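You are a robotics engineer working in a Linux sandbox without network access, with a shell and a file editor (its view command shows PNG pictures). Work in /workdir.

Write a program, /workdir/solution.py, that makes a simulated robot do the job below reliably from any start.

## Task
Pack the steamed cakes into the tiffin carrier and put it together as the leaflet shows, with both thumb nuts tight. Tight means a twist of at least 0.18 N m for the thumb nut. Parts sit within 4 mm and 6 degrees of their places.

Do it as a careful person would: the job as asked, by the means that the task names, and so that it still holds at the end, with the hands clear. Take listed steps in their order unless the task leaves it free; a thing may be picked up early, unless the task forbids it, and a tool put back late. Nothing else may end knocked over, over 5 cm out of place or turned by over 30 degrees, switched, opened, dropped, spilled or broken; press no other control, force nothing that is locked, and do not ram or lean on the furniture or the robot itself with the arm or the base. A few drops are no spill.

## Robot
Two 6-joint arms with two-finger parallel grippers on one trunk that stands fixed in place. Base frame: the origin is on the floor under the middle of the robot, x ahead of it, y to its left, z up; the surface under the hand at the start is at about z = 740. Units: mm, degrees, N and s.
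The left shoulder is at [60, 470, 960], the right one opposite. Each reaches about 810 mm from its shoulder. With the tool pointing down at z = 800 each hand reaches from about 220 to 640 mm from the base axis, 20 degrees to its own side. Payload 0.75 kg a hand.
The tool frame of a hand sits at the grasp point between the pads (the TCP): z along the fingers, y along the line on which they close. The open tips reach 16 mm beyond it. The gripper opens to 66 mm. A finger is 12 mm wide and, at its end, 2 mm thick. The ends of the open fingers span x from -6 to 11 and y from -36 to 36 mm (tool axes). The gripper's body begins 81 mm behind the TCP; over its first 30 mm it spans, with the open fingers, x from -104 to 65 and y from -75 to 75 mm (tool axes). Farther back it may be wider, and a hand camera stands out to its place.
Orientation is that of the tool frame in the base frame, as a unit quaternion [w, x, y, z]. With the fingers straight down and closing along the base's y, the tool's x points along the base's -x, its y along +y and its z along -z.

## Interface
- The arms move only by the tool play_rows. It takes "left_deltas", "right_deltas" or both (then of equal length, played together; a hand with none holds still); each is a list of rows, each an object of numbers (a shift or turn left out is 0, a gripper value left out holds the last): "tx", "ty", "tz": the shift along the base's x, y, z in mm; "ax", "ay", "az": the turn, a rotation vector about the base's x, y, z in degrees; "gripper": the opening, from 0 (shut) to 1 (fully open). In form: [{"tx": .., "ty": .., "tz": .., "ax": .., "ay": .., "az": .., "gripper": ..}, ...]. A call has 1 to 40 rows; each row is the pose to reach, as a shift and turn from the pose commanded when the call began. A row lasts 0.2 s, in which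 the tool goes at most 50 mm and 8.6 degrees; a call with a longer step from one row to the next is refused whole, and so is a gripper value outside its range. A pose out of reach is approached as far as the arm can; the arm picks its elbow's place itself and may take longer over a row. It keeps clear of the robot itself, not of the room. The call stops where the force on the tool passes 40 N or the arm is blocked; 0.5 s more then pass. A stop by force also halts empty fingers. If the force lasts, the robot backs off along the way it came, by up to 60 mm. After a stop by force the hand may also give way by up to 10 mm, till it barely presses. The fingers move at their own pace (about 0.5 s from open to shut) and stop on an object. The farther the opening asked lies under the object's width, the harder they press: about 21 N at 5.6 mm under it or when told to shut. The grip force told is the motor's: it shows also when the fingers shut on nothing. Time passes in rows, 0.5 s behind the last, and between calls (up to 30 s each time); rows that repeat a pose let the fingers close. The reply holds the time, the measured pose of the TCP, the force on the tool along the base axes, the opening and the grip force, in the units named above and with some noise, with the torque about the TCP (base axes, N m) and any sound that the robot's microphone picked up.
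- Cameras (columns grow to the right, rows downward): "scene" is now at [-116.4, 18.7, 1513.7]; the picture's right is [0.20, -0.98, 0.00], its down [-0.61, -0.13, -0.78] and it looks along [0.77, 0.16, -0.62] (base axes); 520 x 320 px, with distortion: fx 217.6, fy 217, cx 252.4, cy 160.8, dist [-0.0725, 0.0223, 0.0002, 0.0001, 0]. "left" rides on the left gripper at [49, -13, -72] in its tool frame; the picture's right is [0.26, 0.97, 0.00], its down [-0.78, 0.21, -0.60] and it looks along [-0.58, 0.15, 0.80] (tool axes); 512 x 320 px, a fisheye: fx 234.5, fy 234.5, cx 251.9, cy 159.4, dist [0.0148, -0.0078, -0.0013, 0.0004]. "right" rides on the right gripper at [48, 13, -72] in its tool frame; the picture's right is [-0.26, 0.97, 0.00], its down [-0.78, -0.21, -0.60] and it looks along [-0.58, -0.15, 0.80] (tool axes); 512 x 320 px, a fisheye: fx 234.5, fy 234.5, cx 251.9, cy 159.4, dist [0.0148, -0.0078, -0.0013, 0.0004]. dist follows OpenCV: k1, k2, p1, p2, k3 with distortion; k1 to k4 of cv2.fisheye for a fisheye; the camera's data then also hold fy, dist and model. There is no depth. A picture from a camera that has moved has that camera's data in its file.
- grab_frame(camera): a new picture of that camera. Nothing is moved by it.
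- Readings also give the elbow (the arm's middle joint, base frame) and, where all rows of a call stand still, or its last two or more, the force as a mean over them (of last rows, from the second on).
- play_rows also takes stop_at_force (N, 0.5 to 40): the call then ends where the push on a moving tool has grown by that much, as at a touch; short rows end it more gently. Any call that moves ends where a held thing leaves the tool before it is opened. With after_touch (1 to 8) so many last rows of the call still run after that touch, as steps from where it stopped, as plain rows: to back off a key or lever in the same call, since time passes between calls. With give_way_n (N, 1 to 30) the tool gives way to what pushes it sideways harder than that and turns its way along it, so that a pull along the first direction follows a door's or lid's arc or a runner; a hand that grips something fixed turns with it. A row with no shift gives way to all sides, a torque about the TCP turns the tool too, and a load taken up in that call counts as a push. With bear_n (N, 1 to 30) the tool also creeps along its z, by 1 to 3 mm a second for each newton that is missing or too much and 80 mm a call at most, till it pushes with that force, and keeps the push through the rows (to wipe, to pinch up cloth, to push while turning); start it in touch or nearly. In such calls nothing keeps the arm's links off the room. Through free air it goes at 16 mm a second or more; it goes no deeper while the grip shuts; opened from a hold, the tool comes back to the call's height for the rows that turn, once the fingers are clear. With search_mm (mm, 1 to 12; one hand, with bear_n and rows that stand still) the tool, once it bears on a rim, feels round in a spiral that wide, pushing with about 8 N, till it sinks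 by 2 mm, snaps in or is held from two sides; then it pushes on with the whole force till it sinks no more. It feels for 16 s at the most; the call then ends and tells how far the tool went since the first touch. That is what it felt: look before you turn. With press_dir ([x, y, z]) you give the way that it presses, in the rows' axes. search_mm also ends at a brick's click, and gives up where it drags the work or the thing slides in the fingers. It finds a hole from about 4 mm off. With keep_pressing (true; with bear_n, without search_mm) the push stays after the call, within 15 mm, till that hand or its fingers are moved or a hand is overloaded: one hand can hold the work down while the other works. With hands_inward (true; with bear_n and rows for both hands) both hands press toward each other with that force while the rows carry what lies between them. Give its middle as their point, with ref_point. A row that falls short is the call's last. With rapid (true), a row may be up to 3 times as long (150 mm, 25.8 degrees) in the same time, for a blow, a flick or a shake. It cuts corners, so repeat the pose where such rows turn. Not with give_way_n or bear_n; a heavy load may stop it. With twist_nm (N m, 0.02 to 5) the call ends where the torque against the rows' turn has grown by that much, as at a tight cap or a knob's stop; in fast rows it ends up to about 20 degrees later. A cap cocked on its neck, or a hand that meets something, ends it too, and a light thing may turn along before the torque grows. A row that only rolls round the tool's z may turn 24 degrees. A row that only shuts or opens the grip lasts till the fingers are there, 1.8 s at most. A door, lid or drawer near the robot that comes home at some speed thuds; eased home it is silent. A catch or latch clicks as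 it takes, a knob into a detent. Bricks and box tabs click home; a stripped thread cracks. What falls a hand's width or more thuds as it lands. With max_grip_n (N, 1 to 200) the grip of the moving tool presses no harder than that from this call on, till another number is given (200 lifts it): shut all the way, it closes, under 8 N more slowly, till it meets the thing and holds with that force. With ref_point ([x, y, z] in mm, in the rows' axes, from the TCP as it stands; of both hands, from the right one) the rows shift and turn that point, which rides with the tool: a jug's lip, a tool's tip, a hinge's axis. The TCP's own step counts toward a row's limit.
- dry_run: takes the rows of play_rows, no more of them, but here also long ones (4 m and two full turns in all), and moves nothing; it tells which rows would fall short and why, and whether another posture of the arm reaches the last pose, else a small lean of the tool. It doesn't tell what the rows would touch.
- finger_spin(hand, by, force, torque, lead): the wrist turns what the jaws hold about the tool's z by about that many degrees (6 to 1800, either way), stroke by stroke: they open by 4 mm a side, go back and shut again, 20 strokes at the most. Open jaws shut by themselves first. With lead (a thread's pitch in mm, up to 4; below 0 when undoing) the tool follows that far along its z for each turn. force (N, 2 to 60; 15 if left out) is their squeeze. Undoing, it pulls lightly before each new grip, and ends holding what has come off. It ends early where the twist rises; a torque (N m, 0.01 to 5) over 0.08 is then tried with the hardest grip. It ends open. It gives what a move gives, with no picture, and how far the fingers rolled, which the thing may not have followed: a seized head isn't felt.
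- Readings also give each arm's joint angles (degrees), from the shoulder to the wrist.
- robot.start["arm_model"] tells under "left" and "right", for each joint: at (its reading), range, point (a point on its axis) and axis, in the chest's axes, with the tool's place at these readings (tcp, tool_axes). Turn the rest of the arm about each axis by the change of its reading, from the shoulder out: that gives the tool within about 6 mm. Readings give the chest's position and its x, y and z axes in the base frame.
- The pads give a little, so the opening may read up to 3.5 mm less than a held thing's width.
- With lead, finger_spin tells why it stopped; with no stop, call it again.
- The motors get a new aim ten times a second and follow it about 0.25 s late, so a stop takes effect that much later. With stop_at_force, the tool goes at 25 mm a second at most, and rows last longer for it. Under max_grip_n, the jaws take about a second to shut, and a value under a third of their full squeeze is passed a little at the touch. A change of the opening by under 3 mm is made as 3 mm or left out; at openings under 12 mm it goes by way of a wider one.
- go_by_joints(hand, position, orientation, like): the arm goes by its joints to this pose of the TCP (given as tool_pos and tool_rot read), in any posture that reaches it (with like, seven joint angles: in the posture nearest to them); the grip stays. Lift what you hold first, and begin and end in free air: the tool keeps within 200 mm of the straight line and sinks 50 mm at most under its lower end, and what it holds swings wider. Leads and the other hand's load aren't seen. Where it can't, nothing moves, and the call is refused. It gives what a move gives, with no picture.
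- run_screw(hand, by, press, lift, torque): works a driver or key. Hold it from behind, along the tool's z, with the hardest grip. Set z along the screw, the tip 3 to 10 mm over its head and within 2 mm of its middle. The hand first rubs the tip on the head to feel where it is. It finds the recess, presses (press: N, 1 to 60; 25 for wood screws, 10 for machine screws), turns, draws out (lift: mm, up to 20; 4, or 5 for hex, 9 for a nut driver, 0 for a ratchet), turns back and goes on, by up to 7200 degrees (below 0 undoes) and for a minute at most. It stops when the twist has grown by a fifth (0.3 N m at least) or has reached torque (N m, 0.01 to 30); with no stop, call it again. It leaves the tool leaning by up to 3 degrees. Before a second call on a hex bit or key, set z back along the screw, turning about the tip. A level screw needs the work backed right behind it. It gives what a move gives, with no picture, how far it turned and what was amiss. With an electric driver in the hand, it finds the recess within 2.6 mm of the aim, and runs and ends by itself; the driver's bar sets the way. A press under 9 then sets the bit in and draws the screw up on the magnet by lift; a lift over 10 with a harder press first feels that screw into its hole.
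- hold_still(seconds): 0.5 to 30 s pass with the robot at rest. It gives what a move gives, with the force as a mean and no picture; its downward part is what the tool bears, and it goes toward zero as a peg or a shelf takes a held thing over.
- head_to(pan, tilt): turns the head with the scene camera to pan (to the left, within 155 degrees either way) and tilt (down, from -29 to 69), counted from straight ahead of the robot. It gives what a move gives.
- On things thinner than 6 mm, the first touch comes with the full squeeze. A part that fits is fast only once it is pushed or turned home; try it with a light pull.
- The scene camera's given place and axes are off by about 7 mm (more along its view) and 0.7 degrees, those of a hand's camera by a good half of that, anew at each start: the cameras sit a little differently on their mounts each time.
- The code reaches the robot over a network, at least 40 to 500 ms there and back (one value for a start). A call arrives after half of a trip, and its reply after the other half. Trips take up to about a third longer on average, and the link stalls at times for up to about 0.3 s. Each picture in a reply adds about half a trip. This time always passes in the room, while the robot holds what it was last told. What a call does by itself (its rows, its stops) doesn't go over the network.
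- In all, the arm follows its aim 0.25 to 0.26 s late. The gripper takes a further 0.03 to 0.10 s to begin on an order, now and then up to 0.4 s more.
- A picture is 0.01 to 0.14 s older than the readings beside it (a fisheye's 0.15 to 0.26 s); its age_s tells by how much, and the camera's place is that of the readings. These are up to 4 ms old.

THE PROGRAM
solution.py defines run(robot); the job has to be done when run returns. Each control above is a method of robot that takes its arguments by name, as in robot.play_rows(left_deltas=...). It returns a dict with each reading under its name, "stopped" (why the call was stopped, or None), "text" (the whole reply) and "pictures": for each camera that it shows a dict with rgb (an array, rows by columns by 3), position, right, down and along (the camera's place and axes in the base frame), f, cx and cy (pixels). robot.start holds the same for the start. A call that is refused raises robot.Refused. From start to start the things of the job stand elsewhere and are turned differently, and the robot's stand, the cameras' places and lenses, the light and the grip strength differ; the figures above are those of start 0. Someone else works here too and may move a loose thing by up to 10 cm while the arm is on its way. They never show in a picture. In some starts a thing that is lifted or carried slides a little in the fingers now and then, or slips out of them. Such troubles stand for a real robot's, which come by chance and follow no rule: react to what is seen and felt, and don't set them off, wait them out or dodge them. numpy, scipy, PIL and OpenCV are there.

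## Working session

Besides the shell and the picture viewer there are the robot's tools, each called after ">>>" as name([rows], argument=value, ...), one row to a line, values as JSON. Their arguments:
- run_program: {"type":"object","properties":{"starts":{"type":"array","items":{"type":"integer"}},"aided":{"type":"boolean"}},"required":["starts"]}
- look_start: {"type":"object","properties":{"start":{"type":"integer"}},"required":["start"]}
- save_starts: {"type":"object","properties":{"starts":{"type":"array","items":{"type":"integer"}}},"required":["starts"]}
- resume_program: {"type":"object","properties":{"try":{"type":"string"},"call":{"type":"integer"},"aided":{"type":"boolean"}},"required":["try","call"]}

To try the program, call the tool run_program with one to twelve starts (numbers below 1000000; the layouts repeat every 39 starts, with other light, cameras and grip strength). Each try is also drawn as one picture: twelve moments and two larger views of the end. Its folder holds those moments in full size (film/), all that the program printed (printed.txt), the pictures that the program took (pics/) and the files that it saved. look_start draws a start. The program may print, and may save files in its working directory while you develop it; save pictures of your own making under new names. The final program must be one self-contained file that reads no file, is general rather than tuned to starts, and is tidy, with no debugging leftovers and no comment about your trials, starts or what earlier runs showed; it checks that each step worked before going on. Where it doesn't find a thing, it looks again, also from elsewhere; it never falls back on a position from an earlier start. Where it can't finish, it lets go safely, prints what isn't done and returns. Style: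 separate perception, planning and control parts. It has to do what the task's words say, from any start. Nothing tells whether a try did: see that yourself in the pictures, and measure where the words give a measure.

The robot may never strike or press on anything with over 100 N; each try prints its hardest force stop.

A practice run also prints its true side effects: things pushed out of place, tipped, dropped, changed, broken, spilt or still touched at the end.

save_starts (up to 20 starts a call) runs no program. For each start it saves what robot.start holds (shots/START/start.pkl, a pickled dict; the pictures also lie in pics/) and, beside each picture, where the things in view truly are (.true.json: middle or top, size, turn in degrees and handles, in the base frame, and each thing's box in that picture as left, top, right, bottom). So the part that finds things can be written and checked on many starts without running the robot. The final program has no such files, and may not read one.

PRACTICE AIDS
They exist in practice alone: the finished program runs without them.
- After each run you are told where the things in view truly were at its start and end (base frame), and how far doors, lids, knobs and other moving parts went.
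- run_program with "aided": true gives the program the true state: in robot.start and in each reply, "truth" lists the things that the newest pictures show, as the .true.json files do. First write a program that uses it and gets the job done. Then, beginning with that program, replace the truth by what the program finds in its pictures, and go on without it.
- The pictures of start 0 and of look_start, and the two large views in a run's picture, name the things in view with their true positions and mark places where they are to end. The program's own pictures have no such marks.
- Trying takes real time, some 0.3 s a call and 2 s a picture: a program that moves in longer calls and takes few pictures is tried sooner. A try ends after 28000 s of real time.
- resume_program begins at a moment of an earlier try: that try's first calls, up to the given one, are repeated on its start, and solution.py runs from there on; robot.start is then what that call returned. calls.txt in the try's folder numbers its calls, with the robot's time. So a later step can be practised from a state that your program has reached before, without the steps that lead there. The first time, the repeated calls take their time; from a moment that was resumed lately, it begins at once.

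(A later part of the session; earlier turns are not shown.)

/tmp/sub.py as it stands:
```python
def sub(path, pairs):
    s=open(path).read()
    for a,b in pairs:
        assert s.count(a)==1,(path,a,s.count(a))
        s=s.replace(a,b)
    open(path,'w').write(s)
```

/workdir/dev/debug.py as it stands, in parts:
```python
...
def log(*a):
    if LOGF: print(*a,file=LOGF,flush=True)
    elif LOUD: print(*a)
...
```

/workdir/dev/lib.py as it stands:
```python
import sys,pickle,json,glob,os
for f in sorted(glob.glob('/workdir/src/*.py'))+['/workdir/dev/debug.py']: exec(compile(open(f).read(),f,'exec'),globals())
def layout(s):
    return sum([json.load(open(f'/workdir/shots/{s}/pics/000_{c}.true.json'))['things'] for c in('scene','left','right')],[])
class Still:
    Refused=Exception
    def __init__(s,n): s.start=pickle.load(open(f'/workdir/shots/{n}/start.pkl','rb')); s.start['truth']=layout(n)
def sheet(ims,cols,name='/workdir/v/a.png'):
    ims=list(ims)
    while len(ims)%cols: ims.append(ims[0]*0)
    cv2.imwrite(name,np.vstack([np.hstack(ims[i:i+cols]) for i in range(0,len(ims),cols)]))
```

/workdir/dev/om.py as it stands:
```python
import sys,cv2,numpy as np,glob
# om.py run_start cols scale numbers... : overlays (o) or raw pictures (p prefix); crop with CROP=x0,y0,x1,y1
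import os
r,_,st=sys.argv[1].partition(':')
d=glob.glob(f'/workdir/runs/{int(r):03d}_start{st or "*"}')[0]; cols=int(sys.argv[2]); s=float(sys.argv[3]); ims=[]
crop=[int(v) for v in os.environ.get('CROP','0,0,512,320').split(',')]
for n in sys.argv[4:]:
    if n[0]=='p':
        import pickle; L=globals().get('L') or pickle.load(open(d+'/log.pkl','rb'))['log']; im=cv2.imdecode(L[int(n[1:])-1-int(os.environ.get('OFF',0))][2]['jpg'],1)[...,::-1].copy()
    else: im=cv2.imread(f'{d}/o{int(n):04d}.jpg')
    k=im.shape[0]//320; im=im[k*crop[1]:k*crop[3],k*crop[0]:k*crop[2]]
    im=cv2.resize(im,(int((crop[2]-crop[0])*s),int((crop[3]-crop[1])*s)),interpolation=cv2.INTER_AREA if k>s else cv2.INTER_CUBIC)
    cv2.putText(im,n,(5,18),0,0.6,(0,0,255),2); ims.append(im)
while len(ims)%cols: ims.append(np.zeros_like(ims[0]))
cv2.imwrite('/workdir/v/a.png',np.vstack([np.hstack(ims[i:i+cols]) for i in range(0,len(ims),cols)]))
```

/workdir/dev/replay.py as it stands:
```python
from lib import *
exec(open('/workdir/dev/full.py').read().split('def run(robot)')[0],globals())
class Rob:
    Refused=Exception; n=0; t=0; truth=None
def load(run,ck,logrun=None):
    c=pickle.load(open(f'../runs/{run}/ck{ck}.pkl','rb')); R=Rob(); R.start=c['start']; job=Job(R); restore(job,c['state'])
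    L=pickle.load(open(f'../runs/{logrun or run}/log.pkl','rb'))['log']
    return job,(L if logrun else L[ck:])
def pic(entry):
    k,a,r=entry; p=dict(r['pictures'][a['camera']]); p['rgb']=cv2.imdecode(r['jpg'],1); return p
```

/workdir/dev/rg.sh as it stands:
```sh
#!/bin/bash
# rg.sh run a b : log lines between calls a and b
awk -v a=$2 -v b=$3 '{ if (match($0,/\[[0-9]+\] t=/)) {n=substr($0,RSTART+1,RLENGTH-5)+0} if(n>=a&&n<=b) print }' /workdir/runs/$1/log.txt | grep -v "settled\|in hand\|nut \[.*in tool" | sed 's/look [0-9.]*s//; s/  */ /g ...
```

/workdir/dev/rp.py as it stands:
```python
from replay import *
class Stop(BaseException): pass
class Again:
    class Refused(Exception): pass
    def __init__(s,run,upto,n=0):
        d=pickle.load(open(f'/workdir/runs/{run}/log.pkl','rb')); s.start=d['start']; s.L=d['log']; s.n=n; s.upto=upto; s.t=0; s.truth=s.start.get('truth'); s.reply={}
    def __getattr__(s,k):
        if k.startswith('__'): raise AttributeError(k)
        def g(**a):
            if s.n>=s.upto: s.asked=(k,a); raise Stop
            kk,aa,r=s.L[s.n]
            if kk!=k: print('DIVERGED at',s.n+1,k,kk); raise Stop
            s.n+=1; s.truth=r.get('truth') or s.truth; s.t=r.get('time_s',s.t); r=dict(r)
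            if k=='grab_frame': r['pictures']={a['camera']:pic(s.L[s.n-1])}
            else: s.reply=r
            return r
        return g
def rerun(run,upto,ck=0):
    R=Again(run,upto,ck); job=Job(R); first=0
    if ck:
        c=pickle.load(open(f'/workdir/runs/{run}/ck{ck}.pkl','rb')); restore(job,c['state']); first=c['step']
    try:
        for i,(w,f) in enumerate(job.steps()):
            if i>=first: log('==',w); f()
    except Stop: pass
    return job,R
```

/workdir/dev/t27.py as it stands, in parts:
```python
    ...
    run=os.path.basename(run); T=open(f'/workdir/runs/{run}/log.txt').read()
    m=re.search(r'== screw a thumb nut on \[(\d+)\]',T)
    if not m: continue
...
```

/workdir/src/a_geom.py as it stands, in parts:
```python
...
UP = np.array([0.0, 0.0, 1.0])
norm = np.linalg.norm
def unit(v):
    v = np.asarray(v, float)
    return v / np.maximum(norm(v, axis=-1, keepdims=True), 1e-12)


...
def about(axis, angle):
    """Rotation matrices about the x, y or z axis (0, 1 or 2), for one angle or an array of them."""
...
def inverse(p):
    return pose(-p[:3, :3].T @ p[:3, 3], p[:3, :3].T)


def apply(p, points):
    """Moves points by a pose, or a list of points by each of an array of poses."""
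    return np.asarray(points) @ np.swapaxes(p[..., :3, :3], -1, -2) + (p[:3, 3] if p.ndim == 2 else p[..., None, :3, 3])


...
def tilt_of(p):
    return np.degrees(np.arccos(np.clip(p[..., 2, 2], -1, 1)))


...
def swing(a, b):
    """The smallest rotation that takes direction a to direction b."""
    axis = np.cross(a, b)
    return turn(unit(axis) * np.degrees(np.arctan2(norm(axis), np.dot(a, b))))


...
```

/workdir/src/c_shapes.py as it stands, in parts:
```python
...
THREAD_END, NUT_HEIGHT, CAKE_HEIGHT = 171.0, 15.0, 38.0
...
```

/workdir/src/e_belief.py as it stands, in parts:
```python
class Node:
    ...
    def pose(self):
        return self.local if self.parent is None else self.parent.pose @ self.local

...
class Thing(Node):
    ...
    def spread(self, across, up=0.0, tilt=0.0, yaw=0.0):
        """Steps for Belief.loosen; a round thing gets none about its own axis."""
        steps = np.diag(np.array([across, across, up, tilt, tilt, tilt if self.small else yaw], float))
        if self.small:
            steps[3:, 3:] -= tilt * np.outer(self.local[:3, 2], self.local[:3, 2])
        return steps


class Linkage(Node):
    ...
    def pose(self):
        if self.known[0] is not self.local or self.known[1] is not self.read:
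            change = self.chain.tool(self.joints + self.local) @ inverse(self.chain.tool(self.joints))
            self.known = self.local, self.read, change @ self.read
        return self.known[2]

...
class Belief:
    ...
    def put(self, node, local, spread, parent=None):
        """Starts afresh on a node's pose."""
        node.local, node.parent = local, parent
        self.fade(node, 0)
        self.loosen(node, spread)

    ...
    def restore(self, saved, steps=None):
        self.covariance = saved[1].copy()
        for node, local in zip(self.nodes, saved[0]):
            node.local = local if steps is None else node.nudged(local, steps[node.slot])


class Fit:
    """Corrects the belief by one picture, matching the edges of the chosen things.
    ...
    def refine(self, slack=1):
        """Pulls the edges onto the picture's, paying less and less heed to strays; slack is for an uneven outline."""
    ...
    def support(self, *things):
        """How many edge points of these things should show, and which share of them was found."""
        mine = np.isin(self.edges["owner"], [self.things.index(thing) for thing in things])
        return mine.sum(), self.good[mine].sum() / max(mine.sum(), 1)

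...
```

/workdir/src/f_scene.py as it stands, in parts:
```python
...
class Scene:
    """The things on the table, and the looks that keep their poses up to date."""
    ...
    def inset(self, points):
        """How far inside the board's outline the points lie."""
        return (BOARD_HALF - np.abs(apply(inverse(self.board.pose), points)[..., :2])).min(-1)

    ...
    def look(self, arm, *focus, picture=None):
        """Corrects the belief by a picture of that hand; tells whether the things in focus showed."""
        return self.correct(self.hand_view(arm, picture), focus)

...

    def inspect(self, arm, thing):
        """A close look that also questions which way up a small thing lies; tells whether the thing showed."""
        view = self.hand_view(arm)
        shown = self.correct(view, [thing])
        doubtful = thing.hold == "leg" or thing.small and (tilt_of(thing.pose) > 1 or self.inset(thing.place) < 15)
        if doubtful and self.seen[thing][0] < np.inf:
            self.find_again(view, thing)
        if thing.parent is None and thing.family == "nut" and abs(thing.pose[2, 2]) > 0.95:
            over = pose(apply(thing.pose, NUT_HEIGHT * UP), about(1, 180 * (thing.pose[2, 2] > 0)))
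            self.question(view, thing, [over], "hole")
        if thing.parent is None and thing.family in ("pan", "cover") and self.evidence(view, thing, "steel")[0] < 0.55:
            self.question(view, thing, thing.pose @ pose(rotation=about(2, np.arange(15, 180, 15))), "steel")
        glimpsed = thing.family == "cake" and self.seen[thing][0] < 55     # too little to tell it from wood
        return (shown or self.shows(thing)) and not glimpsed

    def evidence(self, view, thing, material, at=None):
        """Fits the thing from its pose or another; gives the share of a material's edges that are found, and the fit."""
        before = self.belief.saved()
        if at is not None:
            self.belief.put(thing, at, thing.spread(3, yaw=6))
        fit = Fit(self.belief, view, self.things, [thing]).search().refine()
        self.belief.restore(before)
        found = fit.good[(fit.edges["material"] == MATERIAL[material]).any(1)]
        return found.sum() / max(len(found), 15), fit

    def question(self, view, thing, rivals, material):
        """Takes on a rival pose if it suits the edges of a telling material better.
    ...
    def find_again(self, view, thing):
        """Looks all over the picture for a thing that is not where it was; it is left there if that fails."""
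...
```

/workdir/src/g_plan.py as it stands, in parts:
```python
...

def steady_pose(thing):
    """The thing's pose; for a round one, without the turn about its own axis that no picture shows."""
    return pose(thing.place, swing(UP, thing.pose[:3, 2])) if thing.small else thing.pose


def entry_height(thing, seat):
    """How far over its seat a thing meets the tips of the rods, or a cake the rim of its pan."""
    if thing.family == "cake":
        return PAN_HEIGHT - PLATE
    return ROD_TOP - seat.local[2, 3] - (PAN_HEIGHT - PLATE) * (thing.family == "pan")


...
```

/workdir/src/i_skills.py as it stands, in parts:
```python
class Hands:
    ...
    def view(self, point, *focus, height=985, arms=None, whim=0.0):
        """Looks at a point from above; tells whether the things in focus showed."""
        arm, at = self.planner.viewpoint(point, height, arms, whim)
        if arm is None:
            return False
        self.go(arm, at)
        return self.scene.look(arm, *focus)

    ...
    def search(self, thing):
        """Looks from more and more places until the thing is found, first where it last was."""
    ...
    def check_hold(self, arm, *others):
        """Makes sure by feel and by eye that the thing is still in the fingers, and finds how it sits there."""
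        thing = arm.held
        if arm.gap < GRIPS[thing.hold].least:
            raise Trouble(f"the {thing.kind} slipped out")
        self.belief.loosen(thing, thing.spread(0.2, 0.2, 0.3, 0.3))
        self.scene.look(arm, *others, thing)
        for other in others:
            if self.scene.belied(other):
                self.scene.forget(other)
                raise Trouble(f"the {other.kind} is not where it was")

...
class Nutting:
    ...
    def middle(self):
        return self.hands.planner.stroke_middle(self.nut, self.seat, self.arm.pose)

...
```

```bash
cd /workdir; dev/rg.sh 031_start270 375 480 200; echo; dev/rg.sh 031_start257 228 262
```

```text
 [375] t=854 
 FOUND nut [335.2 178.2 749. ] yaw 0.0 tilt 0.0 true[ 0 -4 0] tilt 0/180
 PLAN nut [335.2 178.2 749. ] yaw 0.0 tilt 0.0 left pick -> park [381.5 327.5 749. ] yaw -150.0 tilt 0.0 cost 17.5 lean 27>27 (10.8s)
 [377] t=870 nut 81 0.59 true[-1 -4 0] tilt 0/180; 
 TAKE nut False gap 46.0
 PLAN nut [337.1 180. 764. ] yaw 180.0 tilt 180.0 left pick -> park [381.5 327.4 749. ] yaw -150.0 tilt 0.0 cost 13.3 lean 27>27 (11.4s)
 [379] t=884 nut 58 0.97 true[ 2 -3 0] tilt 180/180; BAD [('frame', 77, 0.31)]
 TAKE nut False gap 37.1
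 PLAN nut [337.8 179.4 763.1] yaw -180.0 tilt 179.6 left pick -> park [384.6 384.9 761.8] yaw -120.0 tilt 90.0 cost 115.8 lean 45>45 (6.3s)
 [381] t=897 nut 66 0.89 true[ 1 -4 0] tilt 180/180; 
 TAKE nut False gap 37.1
 PLAN nut [335.6 178.3 764. ] yaw 180.0 tilt 180.0 left pick -> park [381.2 327.3 749. ] yaw 0.0 tilt 0.0 cost 9.1 lean 9>9 (10.7s)
 [383] t=913 nut 64 0.95 true[ 0 -3 0] tilt 180/180; 
 TAKE nut False gap 37.1
 PLAN nut [335.4 178.4 749. ] yaw 0.0 tilt 0.0 left pick -> park [381.2 327.3 749. ] yaw 0.0 tilt 0.0 cost 10.6 lean 9>9 (12.6s)
 [385] t=929 nut 80 0.94 true[ 1 -4 0] tilt 0/180; 
 TAKE nut True gap 24.4
 [389] t=935 nut 63 0.79 true[ 0 -5 -3] tilt 1/180; 
 PLAN nut [335. 176.1 775.3] yaw -165.3 tilt 0.8 left held -> park [352.4 286.8 749. ] yaw -150.0 tilt 0.0 cost 6.1 lean 10>9 (5.5s)
 [391] t=945 nut 61 0.66 true[-1 -6 -4] tilt 0/179; 
 [396] t=952 nut 80 0.91 true[ 0 -4 0] tilt 0/180; 
 PLAN nut [352.2 286.9 749. ] yaw -149.9 tilt 0.0 left pick -> seat [523.1 231.9 923. ] yaw 50.9 tilt 0.0 cost 5.9 lean 0>0 (0.3s)
 [398] t=954 nut 82 0.89 true[ 0 -4 0] tilt 0/180; BAD [('green pan', 133, 0.32)]
 TAKE nut True gap 23.1
 [402] t=960 nut 57 0.79 true[ 0 -4 -3] tilt 1/180; BAD [('green pan', 106, 0.36)]
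 PLAN nut [354.1 285.9 775.6] yaw -150.0 tilt 0.8 left held -> seat [523.4 231.7 923. ] yaw -139.1 tilt 0.0 cost 2.6 lean 2>1 (0.1s)
 -- fit [402]
 [404] t=966 frame 657 0.73 true[-1 -5 0]; nut 57 0.68 true[ 0 -5 -2] tilt 1/179; 
 [406] t=968 frame 731 0.75 true[-1 -5 0]; nut 57 0.68 true[ 0 -6 -3] tilt 0/179; 
 [409] t=978 frame 728 0.76 true[-1 -5 0]; nut 57 0.68 true[ 0 -5 -3] tilt 0/179; 
 THREADED
 -- __enter__ [411]
 [414] t=990 frame 172 0.94 true[-1 -5 0]; nut 94 0.10 true[1 8 2] tilt 0/87; 
PRINT Trying again: the nut is not on its rod.
 [416] t=993 
 FOUND nut [525.3 210.6 932. ] yaw -68.1 tilt 93.9 true[ 2 -5 -4] tilt 94/87
 PLAN nut [525.3 210.6 932. ] yaw -68.1 tilt 93.9 left pick -> park [499.1 441.4 749.9] yaw -90.0 tilt 9.0 cost 25.9 lean 40>45 (5.2s)
 [418] t=1004 nut 49 0.65 true[ 0 -7 -2] tilt 93/87; BAD [('pink pan', 40, 0.05)]
 TAKE nut False gap 37.1
 PLAN nut [524. 209. 931.6] yaw 127.4 tilt 84.5 left pick -> park [401.1 379. 749.9] yaw -120.0 tilt 9.0 cost 21.9 lean 40>36 (5.3s)
 [420] t=1012 nut 56 0.77 true[ 0 -7 -3] tilt 84/87; BAD [('pink pan', 37, 0.03)]
 TAKE nut False gap 37.1
 PLAN nut [518.8 226.9 932.9] yaw 54.9 tilt 98.1 left pick -> park [417.1 467.9 761.8] yaw 0.0 tilt 90.0 cost 46.3 lean 28>36 (5.2s)
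 [422] t=1021 nut 57 0.63 true[-1 -3 -3] tilt 100/87; BAD [('pink pan', 19, 0.21)]
 TAKE nut False gap 37.1
 PLAN nut [524.1 210. 932.4] yaw 97.9 tilt 86.3 left pick -> park [401. 379. 749.9] yaw -120.0 tilt 9.0 cost 22.2 lean 41>36 (5.5s)
 [424] t=1030 nut 58 0.74 true[ 0 -6 -2] tilt 86/87; BAD [('pink pan', 61, 0.08)]
 TAKE nut True gap 23.1
 [428] t=1038 nut 39 0.74 true[-1 -6 -2] tilt 84/86; 
 PLAN nut [521.4 209.6 960.6] yaw 116.0 tilt 84.4 left held -> park [389.3 456.2 749.9] yaw 120.0 tilt 9.0 cost 20.3 lean 96>34 (4.1s)
 [430] t=1048 nut 51 0.75 true[ 0 -4 0] tilt 12/12; 
 [435] t=1056 nut 93 0.95 true[ 0 -3 0]; 
 PLAN nut [389.3 455.8 749. ] yaw 119.9 tilt 0.0 left pick -> seat [524.4 231.1 923. ] yaw 50.7 tilt 0.0 cost 6.2 lean 0>0 (0.2s)
 [437] t=1059 nut 81 1.00 true[ 0 -4 0]; 
 TAKE nut True gap 23.1
 [441] t=1065 nut 56 1.00 true[ 1 -4 1] tilt 1/0; 
 PLAN nut [387.6 455.9 779. ] yaw 120.0 tilt 0.6 left held -> seat [524.5 231.1 923. ] yaw 40.7 tilt 0.0 cost 3.8 lean 1>0 (0.1s)
 -- fit [441]
 [443] t=1070 frame 206 0.94 true[ 0 -4 0]; nut 56 0.75 true[ 0 -5 1] tilt 0/1; 
 [445] t=1072 frame 195 0.94 true[ 0 -4 0]; nut 56 0.62 true[ 0 -4 1]; 
 [449] t=1085 frame 184 0.85 true[ 0 -4 0]; nut 56 0.59 true[ 1 -5 1] tilt 1/1; 
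 [451] t=1087 frame 186 0.90 true[-1 -5 0]; nut 53 0.64 true[ 0 -5 1] tilt 0/1; 
 [456] t=1100 frame 178 0.90 true[-1 -5 0]; nut 56 0.57 true[ 0 -4 1] tilt 0/1; 
 THREADED
 -- __enter__ [458]
 [460] t=1105 frame 186 0.83 true[ 0 -5 0]; nut 92 0.62 true[ 0 -6 1]; 
 [462] t=1108 frame 187 0.81 true[-1 -4 0]; nut 104 0.68 true[ 0 -5 1]; 
 STROKE 89 stop False aside True twist 0.12 q6 22.1 [(936.0, 20.0)]
 [468] t=1114 frame 325 0.80 true[ 0 -4 0]; nut 85 0.74 true[ 1 -5 1]; 

 [228] t=526 frame 559 0.79 true[4 1 0]; brown cake 161 0.66 true[2 2 1] tilt 6/0; 
PRINT Trying again: the brown cake does not sit right.
 [230] t=530 
 FOUND brown cake [544.8 293.3 826.9] yaw 178.9 tilt 16.4 true[4 3 7] tilt 16/0
 PLAN brown cake [544.8 293.3 826.9] yaw 178.9 tilt 16.4 left pick -> seat [537.1 291.8 819.8] yaw -100.5 tilt 0.2 cost 8.2 lean 15>11 (0.4s)
 [232] t=534 brown cake 158 0.37 true[4 3 7] tilt 16/0; 
PRINT Trying again: the brown cake is not where it was.
 [234] t=541 
 [236] t=545 
 [238] t=549 
 [240] t=554 
 [242] t=559 
 [244] t=563 
 FOUND brown cake [538. 291.1 819.7] yaw -0.0 tilt 0.0 true[3 1 1]
== put the pink pan on the frame [244] t=563
 PLAN pink pan [366. 303.9 749. ] yaw -121.4 tilt 0.0 left pick -> seat [537.1 317.8 865. ] yaw 89.3 tilt 0.0 cost 5.0 lean 15>15 (0.3s)
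 [246] t=571 pink pan 766 0.91 true[4 0 0]; 
 TAKE pink pan True gap 3.0
 [250] t=577 pink pan 673 0.82 true[4 0 1] tilt 2/2; 
 PLAN pink pan [361.6 306.6 775.4] yaw -122.2 tilt 1.8 left held -> seat [536.3 317.8 865. ] yaw -90.6 tilt 0.0 cost 0.5 lean 15>15 (0.0s)
 -- fit [250]
 [252] t=581 frame 379 0.80 true[3 1 0]; pink pan 672 0.88 true[3 2 0]; 
 [254] t=584 frame 385 0.81 true[3 1 0]; pink pan 674 0.87 true[4 1 0]; 
 [257] t=599 frame 301 0.74 true[3 1 0]; pink pan 671 0.86 true[3 1 1]; 
 [260] t=615 frame 296 0.77 true[3 2 0]; pink pan 673 0.87 true[4 2 1]; 
 [262] t=619 frame 318 0.73 true[3 2 0]; pink pan 669 0.87 true[4 1 1] tilt 1/0; 
 THREADED
```

```bash
cd /workdir/dev; python3 om.py 031:270 3 0.65 377 379 382 390 392 394 414 418 420
```

```text
[ WARN:0@0.020] global loadsave.cpp:275 findDecoder imread_('/workdir/runs/031_start270/o0382.jpg'): can't open/read file: check file path/integrity
Traceback (most recent call last):
  File "/workdir/dev/om.py", line 11, in <module>
    k=im.shape[0]//320; im=im[k*crop[1]:k*crop[3],k*crop[0]:k*crop[2]]
      ^^^^^^^^
AttributeError: 'NoneType' object has no attribute 'shape'
```

```bash
cd /workdir/dev; cat om.py; cat ../src/c_shapes.py; ls ../runs/031_start270/ck*.pkl | sed 's/.*ck//; s/.pkl//' | sort -n | tr '\n' ' '; grep -n "def swing" -A8 ../src/a_geom.py
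```

```text
import sys,cv2,numpy as np,glob
# om.py run_start cols scale numbers... : overlays (o) or raw pictures (p prefix); crop with CROP=x0,y0,x1,y1
import os
r,_,st=sys.argv[1].partition(':')
d=glob.glob(f'/workdir/runs/{int(r):03d}_start{st or "*"}')[0]; cols=int(sys.argv[2]); s=float(sys.argv[3]); ims=[]
crop=[int(v) for v in os.environ.get('CROP','0,0,512,320').split(',')]
for n in sys.argv[4:]:
    if n[0]=='p':
        import pickle; L=globals().get('L') or pickle.load(open(d+'/log.pkl','rb'))['log']; im=cv2.imdecode(L[int(n[1:])-1-int(os.environ.get('OFF',0))][2]['jpg'],1)[...,::-1].copy()
    else: im=cv2.imread(f'{d}/o{int(n):04d}.jpg')
    k=im.shape[0]//320; im=im[k*crop[1]:k*crop[3],k*crop[0]:k*crop[2]]
    im=cv2.resize(im,(int((crop[2]-crop[0])*s),int((crop[3]-crop[1])*s)),interpolation=cv2.INTER_AREA if k>s else cv2.INTER_CUBIC)
    cv2.putText(im,n,(5,18),0,0.6,(0,0,255),2); ims.append(im)
while len(ims)%cols: ims.append(np.zeros_like(ims[0]))
cv2.imwrite('/workdir/v/a.png',np.vstack([np.hstack(ims[i:i+cols]) for i in range(0,len(ims),cols)]))

# Red, green and blue beside a work board of grey 80, and how much the brightness varies.
COLOURS = {
    "unknown": (150, 150, 150, 0.5), "robot": (35, 35, 35, 0.3),
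    "board": (80, 80, 80, 0.1), "board side": (35, 35, 35, 0.4), "table": (156, 129, 99, 0.1),
    "wood": (143, 101, 68, 0.15), "wood side": (56, 38, 26, 0.2),
    "knob": (134, 96, 67, 0.1), "knob side": (100, 69, 44, 0.15),
    "steel": (169, 169, 167, 0.2), "steel side": (30, 30, 30, 0.6), "hole": (50, 50, 48, 0.5),
    "rod": (80, 68, 58, 0.4), "thread": (171, 173, 169, 0.15),
    "rim": (100, 110, 125, 0.25), "rim side": (28, 33, 50, 0.4), "enamel": (150, 146, 131, 0.15),
    "cover": (192, 193, 189, 0.15), "cover side": (125, 120, 105, 0.2),
    "ring": (175, 148, 80, 0.2), "ring side": (76, 65, 38, 0.2),
    "brass": (165, 131, 48, 0.25), "brass side": (48, 35, 9, 0.25), "tipped brass": (120, 90, 24, 0.5),
    "cup": (106, 102, 93, 0.15), "tipped cup": (170, 166, 156, 0.25),
    "green pan": (28, 68, 45, 0.15), "yellow pan": (112, 92, 34, 0.15), "pink pan": (116, 72, 77, 0.15),
    "green cake": (122, 168, 87, 0.1), "brown cake": (94, 66, 51, 0.1), "pink cake": (183, 135, 151, 0.1)}
MATERIAL = {name: index for index, name in enumerate(COLOURS)}

TABLE_Z, BOARD_Z, BOARD_HALF = 740.0, 749.0, np.array([420.0, 160.0])
NOMINAL_YAW = -90.0                             # the board's x runs to the robot's right, its y away from it
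SPAN = 76.0                                     # from the carrier's middle to each rod and lug hole
BASE_TOP, ROD_TOP, PLATE = 16.0, 187.0, 4.0     # PLATE: thickness of lugs, cover, feet and pan floors
PAN_HEIGHT, PAN_WALL, SEAT = 50.0, 61.4, 27.0   # radius of the wall's middle; offset of the ring seats
THREAD_END, NUT_HEIGHT, CAKE_HEIGHT = 171.0, 15.0, 38.0
SIDES = (-1, 1)
PANS = ("green pan", "yellow pan", "pink pan")          # from the bottom up, as on the leaflet
CAKES = ("green cake", "brown cake", "pink cake")       # two in each of those pans
LEVELS = dict(zip(PANS + ("cover", "handle", "nut"), BASE_TOP + np.cumsum([0] + 3 * [PAN_HEIGHT] + 2 * [PLATE])))


def lugs(inner, top, materials=("steel side", "steel")):
    plates = [box((s * inner, s * 87), (-11, 11), (top - PLATE, top - 0.1), *materials) for s in SIDES]
    return plates + [Round([(4.2, top, "hole"), (0, top, None)], s * SPAN) for s in SIDES]


def pan_solids(colour):
    body = Round([(0, 0, colour), (61.6, 0, colour), (63.3, 47.4, "rim side"), (63.3, PAN_HEIGHT, "rim"),
                  (59.5, PAN_HEIGHT, "enamel"), (59.5, PLATE, "enamel"), (0, PLATE, None)])
    ring = [(23.6, PLATE, "ring side"), (23.6, 11, "ring"), (20, 11, "ring side"), (20, PLATE, None)]
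    return [body] + [Round(ring, s * SEAT) for s in SIDES] + lugs(62.6, PAN_HEIGHT)


def handle_solids(*steel):
    section = [(s * y, z) for s in SIDES for y, z in ((6.6, 44), (8.9, 46.3), (8.9, 55.7), (6.6, 58))]
    legs = [box((s * 35.5, s * 37.5), (-7.8, 7.8), (3, 46), "unknown") for s in SIDES]
    return [Block([(s * 38, y, z) for s in SIDES for y, z in section], "knob")] + lugs(35.2, PLATE, steel) + legs


def cake_solids(colour, cup="cup", less=0.0):
    dome = [(radius - less, z, colour) for radius, z in ((21.7, 25.2), (20.3, 32.6), (16.7, 36.6))]
    return [Round([(0, 0, "cup"), (17.4, 0, cup), (20.9 - less / 2, 22.7, colour), *dome, (0, CAKE_HEIGHT, None)])]


def nut_solids(face, side):
    return [Round([(0, 0, "hole"), (3, 0, face), (6.7, 0, side), (6.7, 4, face), (12.8, 4, side),
                   (12.8, NUT_HEIGHT, face), (3, NUT_HEIGHT, "hole"), (0, NUT_HEIGHT, None)])]


def gripper_solids(gap):
    """The two fingers, three pieces each, in the tool frame."""
    blade = [(8.4, -0.3, 16), (-1.6, -0.3, 16), (8.4, 0.5, 16), (-1.6, 0.5, 16), (-8.4, 9.3, -11.3),
             (19.9, 16.8, -32.8), (-6.7, 0.9, 1), (23.1, 20.5, -49.4), (23.1, 5.1, -49.4),
             (-25.1, 18.5, -57.2), (-25.1, 5.7, -57.2)]
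    knuckle = [(17.9 + 10.1 * x, y, -51 + 10.1 * z) for x, z, _ in heading(np.arange(0, 360, 30)) for y in (6.9, 22.5)]
    root = list(itertools.product((-18.6, 21.2), (6.8, 22), (-85, -60.7)))
    return [Block((np.array(piece) + [0, gap / 2, 0]) * [1, s, 1], "robot")
            for s in SIDES for piece in (blade, knuckle, root)]


SOLIDS = {
    "board": [box((-420, 420), (-160, 160), (-9, 0), "board side", "board")],
    "table": [box((-640, 640), (-205, 330), (-40, -9), "table")],
    "frame": [box((-94.3, 94.3), (-66.8, 66.8), (0, BASE_TOP - 0.6), "wood side", "wood")] + [
        Round([(2.8, BASE_TOP, "rod"), (2.8, THREAD_END, "thread"), (2.7, 186, "thread"), (2, ROD_TOP, "thread"),
               (0, ROD_TOP, None)], s * SPAN) for s in SIDES],
    "cover": [Round([(0, 0, "cover"), (63.5, 0, "cover side"), (63.5, PLATE, "cover"), (10.3, PLATE, "knob side"),
                     (10.3, 22, "knob"), (0, 22, None)])] + lugs(62.6, PLATE),
    "handle": handle_solids("steel side", "steel"),
    "nut": nut_solids("brass", "brass side"),
    **{kind: pan_solids(kind) for kind in PANS},
    **{kind: cake_solids(kind) for kind in CAKES}}

# Tipped over, things catch the light on other faces.
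TIPPED_SOLIDS = {"nut": nut_solids("tipped brass", "tipped brass"), "handle": handle_solids("unknown"),
                 **{kind: cake_solids(kind, "tipped cup") for kind in CAKES}}
# From as near as the fingers, a cake's notches show and make it slimmer.
HELD_SOLIDS = {kind: cake_solids(kind, less=1.3) for kind in CAKES}
SKINS = {kind: skin_of(solids, 3) for kind, solids in SOLIDS.items() if kind not in ("board", "table")}
0 10 17 34 68 74 84 107 118 143 159 178 189 210 222 229 265 273 283 307 318 327 343 349 364 370 402 411 441 458 582 588 599 657 768 794 107:def swing(a, b):
108-    """The smallest rotation that takes direction a to direction b."""
109-    axis = np.cross(a, b)
110-    return turn(unit(axis) * np.degrees(np.arctan2(norm(axis), np.dot(a, b))))
111-
112-
113-def carry_matrix(lever):
114-    """Maps a small step of a body at one point to its step at a point that far off."""
115-    result = np.eye(6)
```

```bash
cd /workdir/dev; CROP=190,90,330,230 python3 om.py 031:270 4 2.3 p377 p379 p381 p383 p385 p396 p398 p402 p435 p437 p441 p370
```

```text
(no output)
```

View /workdir/v/a.png

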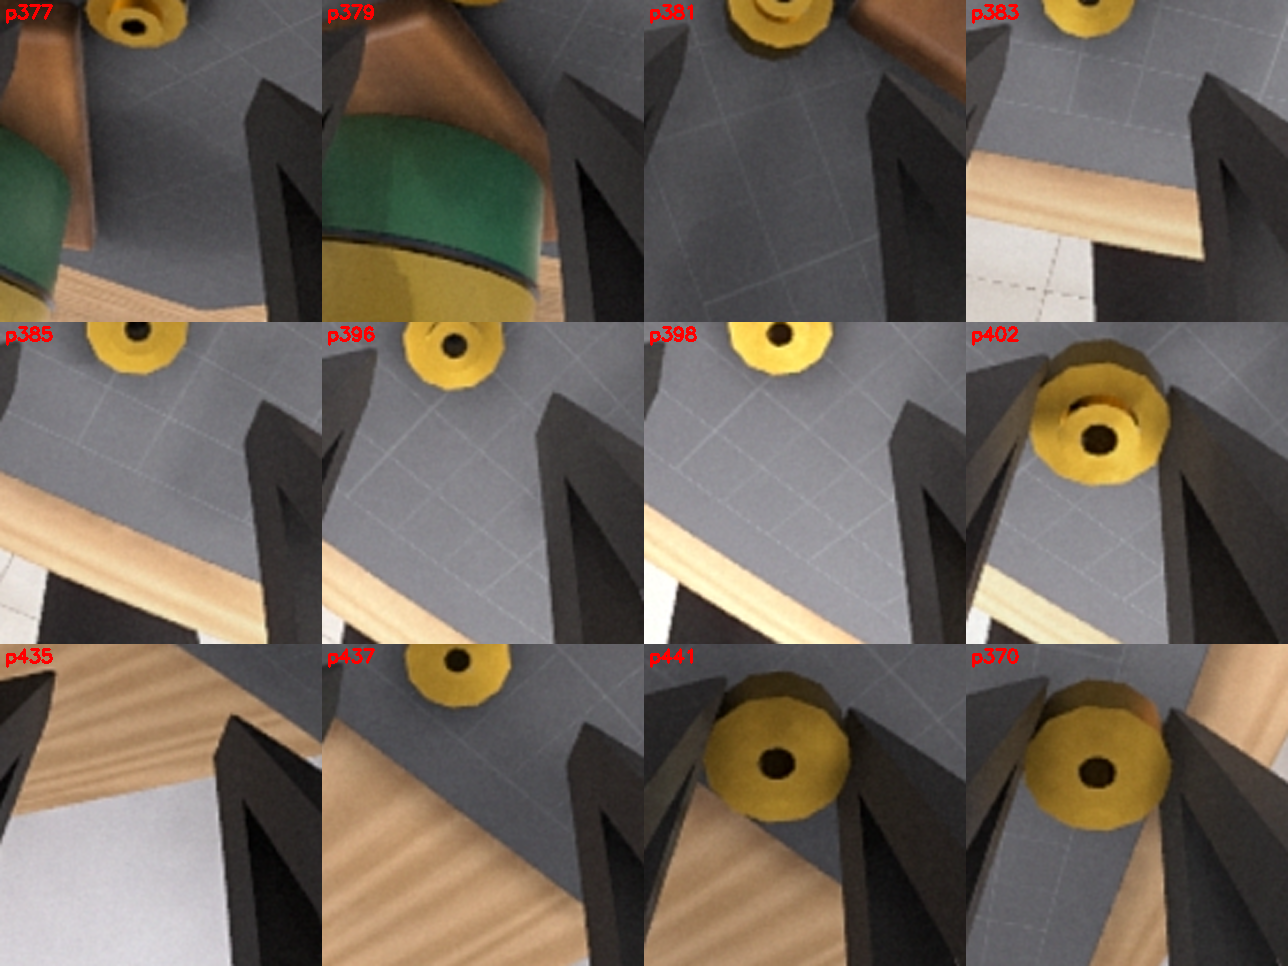

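```bash
cd /workdir; python3 - <<'E'
import sys; sys.path.insert(0,'/tmp')
from sub import sub
sub('src/g_plan.py',[('''    return pose(thing.place, swing(UP, thing.pose[:3, 2])) if thing.small else thing.pose
''','''    standing = about(1, 180 * (thing.pose[2, 2] < -0.8))
    return pose(thing.place, swing(standing[:, 2], thing.pose[:3, 2]) @ standing) if thing.small else thing.pose
''')])
sub('src/f_scene.py',[('''        doubtful = thing.hold == "leg" or thing.small and (tilt_of(thing.pose) > 1 or self.inset(thing.place) < 15)
        if doubtful and self.seen[thing][0] < np.inf:
            self.find_again(view, thing)
        if thing.parent is None and thing.family == "nut" and abs(thing.pose[2, 2]) > 0.95:
            over = pose(apply(thing.pose, NUT_HEIGHT * UP), about(1, 180 * (thing.pose[2, 2] > 0)))
            self.question(view, thing, [over], "hole")
''','''        doubtful = thing.hold == "leg" or thing.small and (1 < tilt_of(thing.pose) < 172 or self.inset(thing.place) < 15)
        if thing.parent is None and doubtful and self.seen[thing][0] < np.inf:
            self.find_again(view, thing)
        if thing.family == "nut" and abs(thing.pose[2, 2]) > 0.95:
            top = apply(thing.pose, (NUT_HEIGHT + COLLAR * thing.held) * UP)
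            self.question(view, thing, [pose(top, about(1, 180 * (thing.pose[2, 2] > 0)))], "hole")
'''),
('''            self.belief.put(thing, at, thing.spread(3, yaw=6))
        fit = Fit(self.belief, view, self.things, [thing]).search().refine()
        self.belief.restore(before)''','''            spread = thing.spread(1.5, 1.5, 2) if thing.held else thing.spread(3, yaw=6)
            self.belief.put(thing, thing.local @ inverse(thing.pose) @ at, spread, thing.parent)
        fit = Fit(self.belief, view, self.things, [thing]).search().refine()
        self.belief.restore(before)''')])
sub('src/c_shapes.py',[('THREAD_END, NUT_HEIGHT, CAKE_HEIGHT = 171.0, 15.0, 38.0\n','THREAD_END, CAKE_HEIGHT = 171.0, 38.0\nNUT_HEIGHT, COLLAR = 15.0, 4.0                  # the narrow collar is the lowest part of a nut\n'),
('(6.7, 4, face), (12.8, 4, side),','(6.7, COLLAR, face), (12.8, COLLAR, side),')])
sub('src/i_skills.py',[('''        self.scene.look(arm, *others, thing)
        for other in others:''','''        if others:
            self.scene.look(arm, *others, thing)
        else:
            self.scene.inspect(arm, thing)
        for other in others:''')])
E
cat dev/t29.py; cat dev/fake.py
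```

```text
import re,sys,glob,numpy as np
rows=[]
for f in sorted(sum([glob.glob(f'/workdir/runs/{r}_*/log.txt') for r in sys.argv[1:]],[])):
    cur=None
    for l in open(f):
        if 'TAKE' in l and 'cake True' in l: cur=dict(run=f.split('/')[-2],sh=[],err=None,n=[])
        m=re.search(r'\[(\d+)\] t=.* (\w+) cake (\d+) ([\d.]+) true\[([^\]]*)\] tilt (\d+)/(\d+)',l)
        if m and cur is not None:
            fr=re.search(r'frame \d+ [\d.]+ true\[([^\]]*)\]',l)
            cur['sh'].append(float(m[4])); cur['n'].append(int(m[1]))
            if fr: cur.setdefault('e',[]).append((np.array(m[5].split(),float)-np.array(fr[1].split(),float),int(m[7])))
        if 'SITS' in l and 'cake' in l and cur:
            cur['end']=int(re.search(r'tilt \d+/(\d+)',l)[1]); cur['kind']=l.split()[1]; rows.append(cur); cur=None
for r in rows:
    e,t=r['e'][min(2,len(r['e'])-1)]; r['h']=np.hypot(*e[:2]); r['t']=t; r['z']=e[2]
print(len(rows),'h pct',np.percentile([r['h'] for r in rows],[50,75,90,97]))
for r in sorted(rows,key=lambda r:np.mean(r['sh'][1:4]))[:32]+[r for r in rows if (r['h']>2.3 or r['t']>5 or r['end']>2) and np.mean(r['sh'][1:4])>.42]:
    print(r['run'][:3],r['run'][9:],r['n'][0],r['kind'][0],r['sh'][:4],f"h {r['h']:.1f} z {r['z']:.0f} t {r['t']} end {r['end']}")
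# offline test of the planner with a kinematic robot and perfect perception
from lib import *
import lib, traceback
lib.DRAW=False
class Fake:
    class Refused(Exception): pass
    def __init__(s,n):
        s.start=Still(n).start; s.t=0; s.n=0; s.truth=None; s.reply={}
        s.chain={k:Chain(np.add(s.start['chest position'],s.start['arm_model'][k]['point'][1])) for k in('left','right')}
        s.at={k:s.chain[k].tool(np.delete(s.start[k+'_joint angles'],2)) for k in s.chain}; s.gap={k:66 for k in s.chain}
    def answer(s):
        r=dict(stopped=None,time_s=s.t,text='')
        for k in s.chain:
            q=s.chain[k].joints(s.at[k]); q=q+s.arms[k].sag(q+s.arms[k].sag(q)); at=s.chain[k].tool(q); x=Rotation.from_matrix(at[:3,:3]).as_quat()
            r.update({k+'_joint angles':np.insert(q,2,0),k+'_tool_pos':at[:3,3],k+'_tool_rot':[x[3],*x[:3]],k+'_finger_gap':s.gap[k]})
        return r
    def play_rows(s,left_deltas=None,right_deltas=None,**o):
        k='left' if left_deltas else 'right'; rows=left_deltas or right_deltas; a=prev=s.at[k]; s.n+=1
        assert 0<len(rows)<=40
        for r in rows:
            p=moved(a,np.array([r.get(x,0) for x in('tx','ty','tz','ax','ay','az')])); d=step_between(prev,p)
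            roll=norm(d[:3])<1e-6 and abs(abs(unit(d[3:])@p[:3,2])-1)<1e-4
            if norm(d[:3])>50 or norm(d[3:])>(24 if roll else 8.6): raise s.Refused(f'step {d}')
            q=s.chain[k].joints(p)
            if s.chain[k].slack(q).min()<-4: log('    SLACK',k,q)
            prev=p
            if 'gripper' in r: s.gap[k]=r['gripper']*66 or s.width
        s.at[k]=prev; s.t+=.2*len(rows)+.8
        return s.answer()
def setup(n):
    R=Fake(n); job=Job(R); sc=job.scene; used=[]; R.arms={a.name:a for a in job.rig.arms}; R.at={k:a.command(a.aim) for k,a in R.arms.items()}
    for t in sc.stock:
        if t.kind=='table': continue
        x=next(x for x in layout(n) if KIND(x['name'])==t.kind and x['centre'] not in used); used.append(x['centre'])
        c=np.array(x['centre'],float)
        if t.kind=='board': at=flat_pose(c[0],c[1],749,x['yaw'])
        else:
            rot=about(2,x['yaw'])
            if x['tilt']>5 and t.small:
                l=apply(inverse(sc.board.pose),c); k=np.argmax(np.abs(l[:2])-BOARD_HALF); out=sc.board.pose[:3,k]*np.sign(l[k])
                rot=turn(np.cross(UP,out)*x['tilt'])
            at=pose(c,rot)@pose((0,0,-SKINS[t.kind][:,2].max()/2))
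            if x['tilt']<=5: at[2,3]=sc.ground(at[:3,3])
        job.rig.belief.put(t,at,np.zeros(6)); sc.accept(t)
    job.find_things=lambda: job.hands.survey()
    def look(arm,*f,**k): R.t+=.8; sc.seen={t:(100,1) for t in f}; return True
    sc.look=look; sc.inspect=look
    tk=job.hands.take
    def take(arm,thing,*a): g=GRIPS[thing.family]; R.width=(g.least+g.most)/2; return tk(arm,thing,*a)
    job.hands.take=take
    def down(self): self.nut.local=self.seat.local; log('   stroke',self.arm.linkage.joints)
    Nutting.run_down=Nutting.tighten=down
    return R,job
if __name__=='__main__':
    lib.print=lambda *a,**k: __import__('builtins').print(*a,**k) if lib.LOUD or k else None
    args=[a for a in sys.argv[1:] if a!='-v']; lib.LOUD='-v' in sys.argv
    for n in map(int,args) if args else range(39):
        t0=time.time(); R,job=setup(n); HIST.clear()
        try:
            for words,step in job.steps(): log(words); step()
            job.finish(); res='ok'
        except Trouble as e: res=f'FAIL {words}: {e}'
        print(n,res,f'robot {R.t:.0f}s cpu {time.time()-t0:.0f}s',' '.join(HIST),flush=True)
```

```bash
cd /workdir/dev; cat > t37.py <<'E'
from rp import *
import replay as _r,lib as _l,io,contextlib,re; _r.DRAW=_l.DRAW=False
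OUT=[]
_q=Scene.question
def q(self,view,thing,rivals,material):
    if material=='hole':
        R=self.rig.robot; tr=min((x for x in R.truth if 'nut' in x['name']),key=lambda x:norm(middle(thing)-x['centre']),default={})
        a,fa=self.evidence(view,thing,material); b,fb=self.evidence(view,thing,material,rivals[0])
        OUT.append(f"{R.n}{'H' if thing.held else 'L'} est{tilt_of(thing.pose):.0f}/true{tr.get('tilt',0)} own {a:.2f},{fa.support(thing)[1]:.2f} rival {b:.2f},{fb.support(thing)[1]:.2f}"+(' FLIP' if b>a+.2 and fb.support(thing)[1]>.6 else ''))
        if os.environ.get('NOFLIP'): return
    _q(self,view,thing,rivals,material)
Scene.question=q
for spec in sys.argv[1:]:
  if ':' in spec: run_,ck,upto=spec.split(':'); jobs=[(run_,int(ck),int(upto))]
  else:
    jobs=[]
    for d in sorted(glob.glob(f'/workdir/runs/{spec}_*')):
        for ck in re.findall(r'== screw a thumb nut on \[(\d+)\]',open(d+'/log.txt').read()): jobs.append((d.split('/')[-1],int(ck),int(ck)+9))
  for run_,ck,upto in jobs:
    OUT.clear()
    with contextlib.redirect_stdout(io.StringIO()):
        try: rerun(run_,upto,ck)
        except Exception as e: OUT.append(repr(e))
    print(run_[:3],run_[9:],' | '.join(OUT),flush=True)
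E
(OMP_NUM_THREADS=1 python3 t37.py 031 > /tmp/a.txt 2>&1 &  OMP_NUM_THREADS=1 python3 t37.py 030 >/tmp/b.txt 2>&1; wait); cat /tmp/a.txt /tmp/b.txt | cut -c1-200
```

```text
031 236 343L est0/true0 own 0.73,0.98 rival 0.27,0.88 | 347H est0/true1 own 0.93,0.97 rival 0.07,0.72 | 349H est0/true1 own 0.93,1.00 rival 0.13,0.74
031 236 499L est0/true0 own 0.67,0.91 rival 0.27,0.70 | 503H est0/true0 own 0.93,1.00 rival 0.07,0.70 | 505H est0/true1 own 0.93,0.93 rival 0.00,0.53
031 237 328L est0/true0 own 0.67,0.96 rival 0.40,0.70 | 333H est1/true0 own 0.93,1.00 rival 0.07,0.70
031 237 474L est0/true0 own 0.73,0.91 rival 0.27,0.66 | 479H est0/true0 own 0.93,1.00 rival 0.00,0.67
031 243 357L est0/true0 own 0.67,0.99 rival 0.20,0.87 | 361H est0/true0 own 0.93,1.00 rival 0.07,0.70
031 243 483L est0/true0 own 0.67,0.89 rival 0.47,0.68 | 487H est1/true1 own 0.87,1.00 rival 0.07,0.68 | 489H est0/true1 own 0.87,1.00 rival 0.07,0.70
031 247 341L est0/true0 own 0.73,1.00 rival 0.27,0.82 | 345H est0/true0 own 1.00,0.88 rival 0.12,0.70
031 247 471L est0/true0 own 0.73,1.00 rival 0.27,0.85 | 475H est1/true0 own 1.00,1.00 rival 0.13,0.70
031 251 348L est0/true0 own 0.73,0.95 rival 0.80,0.86 | 352H est0/true1 own 1.00,0.86 rival 0.20,0.73 | 354H est0/true1 own 1.00,0.97 rival 0.25,0.77
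031 251 525L est0/true0 own 0.73,1.00 rival 0.27,0.89 | 529H est0/true0 own 0.93,1.00 rival 0.13,0.70
031 254 317L est0/true0 own 0.73,0.97 rival 0.20,0.77 | 321H est1/true0 own 0.93,1.00 rival 0.07,0.71
031 254 454L est0/true0 own 0.67,0.99 rival 0.27,0.88 | 459H est1/true0 own 0.93,1.00 rival 0.00,0.67
031 257 389L est0/true0 own 0.73,0.92 rival 0.20,0.78 | 393H est1/true1 own 1.00,0.80 rival 0.06,0.69 | 395H est0/true1 own 1.00,1.00 rival 0.06,0.69
031 257 536L est0/true0 own 0.73,1.00 rival 0.27,0.81 | 540H est1/true1 own 1.00,1.00 rival 0.07,0.70
031 260 330L est0/true0 own 0.73,0.93 rival 0.47,0.73 | 334H est0/true0 own 1.00,0.98 rival 0.20,0.76 | 336H est0/true0 own 1.00,1.00 rival 0.20,0.75
031 260 461L est0/true0 own 0.73,1.00 rival 0.33,0.88 | 466H est1/true1 own 1.00,1.00 rival 0.13,0.72 | 468H est0/true0 own 1.00,1.00 rival 0.13,0.63
031 265 
031 265 502L est0/true0 own 0.67,1.00 rival 0.27,0.85 | 506H est2/true2 own 0.87,1.00 rival 0.13,0.73
031 269 
031 269 471L est0/true0 own 0.73,1.00 rival 0.33,0.89 | 475H est1/true0 own 1.00,1.00 rival 0.12,0.70
031 270 366L est0/true0 own 0.67,1.00 rival 0.20,0.84 | 370H est0/true0 own 1.00,1.00 rival 0.20,0.73
031 270 584L est0/true0 own 0.67,0.98 rival 0.27,0.80 | 588H est1/true1 own 0.93,1.00 rival 0.07,0.68
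031 272 393L est0/true0 own 0.73,0.96 rival 0.20,0.79 | 397H est1/true0 own 1.00,1.00 rival 0.13,0.73
031 272 
030 196 
030 196 521L est0/true0 own 0.73,0.96 rival 0.13,0.52 | 525H est1/true0 own 1.00,1.00 rival 0.13,0.68
030 200 318H est1/true3 own 1.00,1.00 rival 1.00,0.98
030 200 459L est0/true0 own 0.67,0.85 rival 0.00,0.30 | 463H est0/true0 own 0.87,0.86 rival 0.13,0.54
030 203 386L est0/true0 own 0.73,1.00 rival 0.33,0.83 | 390H est0/true0 own 1.00,1.00 rival 0.06,0.69
030 203 519L est0/true0 own 0.73,1.00 rival 0.33,0.77 | 523H est1/true1 own 1.00,1.00 rival 0.12,0.70 | 525H est1/true1 own 1.00,0.62 rival 0.18,0.62
030 211 356L est0/true0 own 0.73,0.99 rival 0.27,0.88 | 360H est1/true1 own 1.00,1.00 rival 0.07,0.71
030 211 498H est6/true8 own 0.81,0.91 rival 1.00,1.00
030 213 
030 213 547L est0/true0 own 0.80,0.93 rival 0.20,0.84 | 551H est0/true0 own 1.00,0.84 rival 0.07,0.69 | 553H est1/true0 own 1.00,0.98 rival 0.06,0.63
030 214 320L est0/true0 own 0.73,0.91 rival 0.67,0.83 | 325H est0/true0 own 1.00,0.95 rival 0.13,0.73 | 327H est1/true1 own 0.75,0.54 rival 0.06,0.59
030 214 
030 217 329L est0/true0 own 0.67,1.00 rival 0.20,0.83 | 333H est0/true0 own 0.93,0.93 rival 0.13,0.72
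030 217 462L est0/true0 own 0.67,1.00 rival 0.20,0.78 | 466H est1/true1 own 0.93,1.00 rival 0.07,0.68 | 468H est0/true0 own 1.00,0.85 rival 0.12,0.60
030 219 
030 219 556L est0/true0 own 0.73,0.95 rival 0.27,0.84 | 560H est1/true0 own 1.00,1.00 rival 0.12,0.70
030 223 
030 223 476L est0/true0 own 0.80,0.93 rival 0.33,0.59 | 481H est1/true0 own 1.00,1.00 rival 0.13,0.71
030 225 
030 225 531L est171/true0 own 0.80,0.66 rival 0.80,0.98 | 537L est0/true0 own 0.33,0.92 rival 0.20,0.91
030 229 368L est0/true0 own 0.80,1.00 rival 0.80,0.92 | 372H est1/true0 own 0.81,0.92 rival 0.81,0.90 | 374H est0/true0 own 1.00,0.98 rival 0.38,0.81
030 229 516L est0/true0 own 0.73,0.94 rival 0.33,0.75 | 520H est1/true1 own 1.00,1.00 rival 0.00,0.50 | 522H est0/true1 own 1.00,1.00 rival 0.07,0.71
030 232 437L est0/true0 own 0.67,0.84 rival 0.40,0.44 | 442H est1/true2 own 0.93,1.00 rival 0.00,0.65
030 232 573L est0/true0 own 0.73,0.90 rival 0.20,0.52 | 577H est1/true0 own 0.93,1.00 rival 0.13,0.65
```

```bash
cd /workdir/dev; git -C /workdir status >/dev/null 2>&1; cat > t38.py <<'E'
# question on given pictures with the belief of the old run
from rp import *
import replay as _r,lib as _l,io,contextlib,re; _r.DRAW=_l.DRAW=False
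run_=sys.argv[1]; ck=int(sys.argv[2])
old={}; exec(open('/workdir/old/src_v11/g_plan.py').read().split('def steady_pose')[1].join(['def steady_pose','']).split('def entry_height')[0],globals())
src=open('/workdir/old/src_v11/f_scene.py').read(); body=src[src.index('    def inspect'):src.index('    def evidence')]
exec('class Old:\n'+body,globals())
def probe(sc,view,thing):
    R=sc.rig.robot; tr=min((x for x in R.truth if 'nut' in x['name']),key=lambda x:norm(middle(thing)-x['centre']),default={})
    if thing.family!='nut' or abs(thing.pose[2,2])<.95: return
    top=apply(thing.pose,(NUT_HEIGHT+COLLAR*thing.held)*UP); over=pose(top,about(1,180*(thing.pose[2,2]>0)))
    a,fa=sc.evidence(view,thing,'hole'); b,fb=sc.evidence(view,thing,'hole',over)
    ob=np.degrees(np.arccos(abs(unit(thing.place-view.pose[:3,3])@thing.pose[:3,2])))
    sys.stderr.write(f"{R.n}{'H' if thing.held else 'L'} est{tilt_of(thing.pose):.0f}/true{tr.get('tilt',0)} oblique {ob:.0f} own {a:.2f},{fa.support(thing)[1]:.2f} rival {b:.2f},{fb.support(thing)[1]:.2f}\n")
_c=Scene.correct
def c(self,view,focus):
    r=_c(self,view,focus)
    for t in focus: probe(self,view,t)
    return r
Scene.correct=c
Scene.inspect=lambda self,arm,thing: self.look(arm,thing) if thing.held else Old.inspect(self,arm,thing)
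with contextlib.redirect_stdout(io.StringIO()): rerun(run_,int(sys.argv[3]),ck)
E
OMP_NUM_THREADS=1 python3 t38.py 031_start270 364 410
```

```text
366L est0/true0 oblique 20 own 0.67,1.00 rival 0.20,0.84
370H est0/true0 oblique 29 own 1.00,1.00 rival 0.20,0.73
```

```bash
cd /workdir/dev; sed -i 's/^with contextlib.redirect_stdout(io.StringIO()): rerun/rerun/' t38.py; OMP_NUM_THREADS=1 python3 t38.py 031_start270 410 364 | cut -c1-200; echo; OMP_NUM_THREADS=1 python3 t38.py 031_start270 364 410 | cut -c1-200
```

```text
Trying again: the left arm was stopped: stopped in row 5 (left hand): the held thing left the tool; the commanded pose is now the measured one.
DIVERGED at 377 play_rows grab_frameTraceback (most recent call last):
  File "/workdir/dev/t38.py", line 22, in <module>
    rerun(run_,int(sys.argv[3]),ck)
    ~~~~~^^^^^^^^^^^^^^^^^^^^^^^^^^
  File "/workdir/dev/rp.py", line 21, in rerun
    c=pickle.load(open(f'/workdir/runs/{run}/ck{ck}.pkl','rb')); restore(job,c['state']); first=c['step']
                  ~~~~^^^^^^^^^^^^^^^^^^^^^^^^^^^^^^^^^^^^^^^^
FileNotFoundError: [Errno 2] No such file or directory: '/workdir/runs/031_start270/ck410.pkl'
366L est0/true0 oblique 20 own 0.67,1.00 rival 0.20,0.84
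370H est0/true0 oblique 29 own 1.00,1.00 rival 0.20,0.73
```

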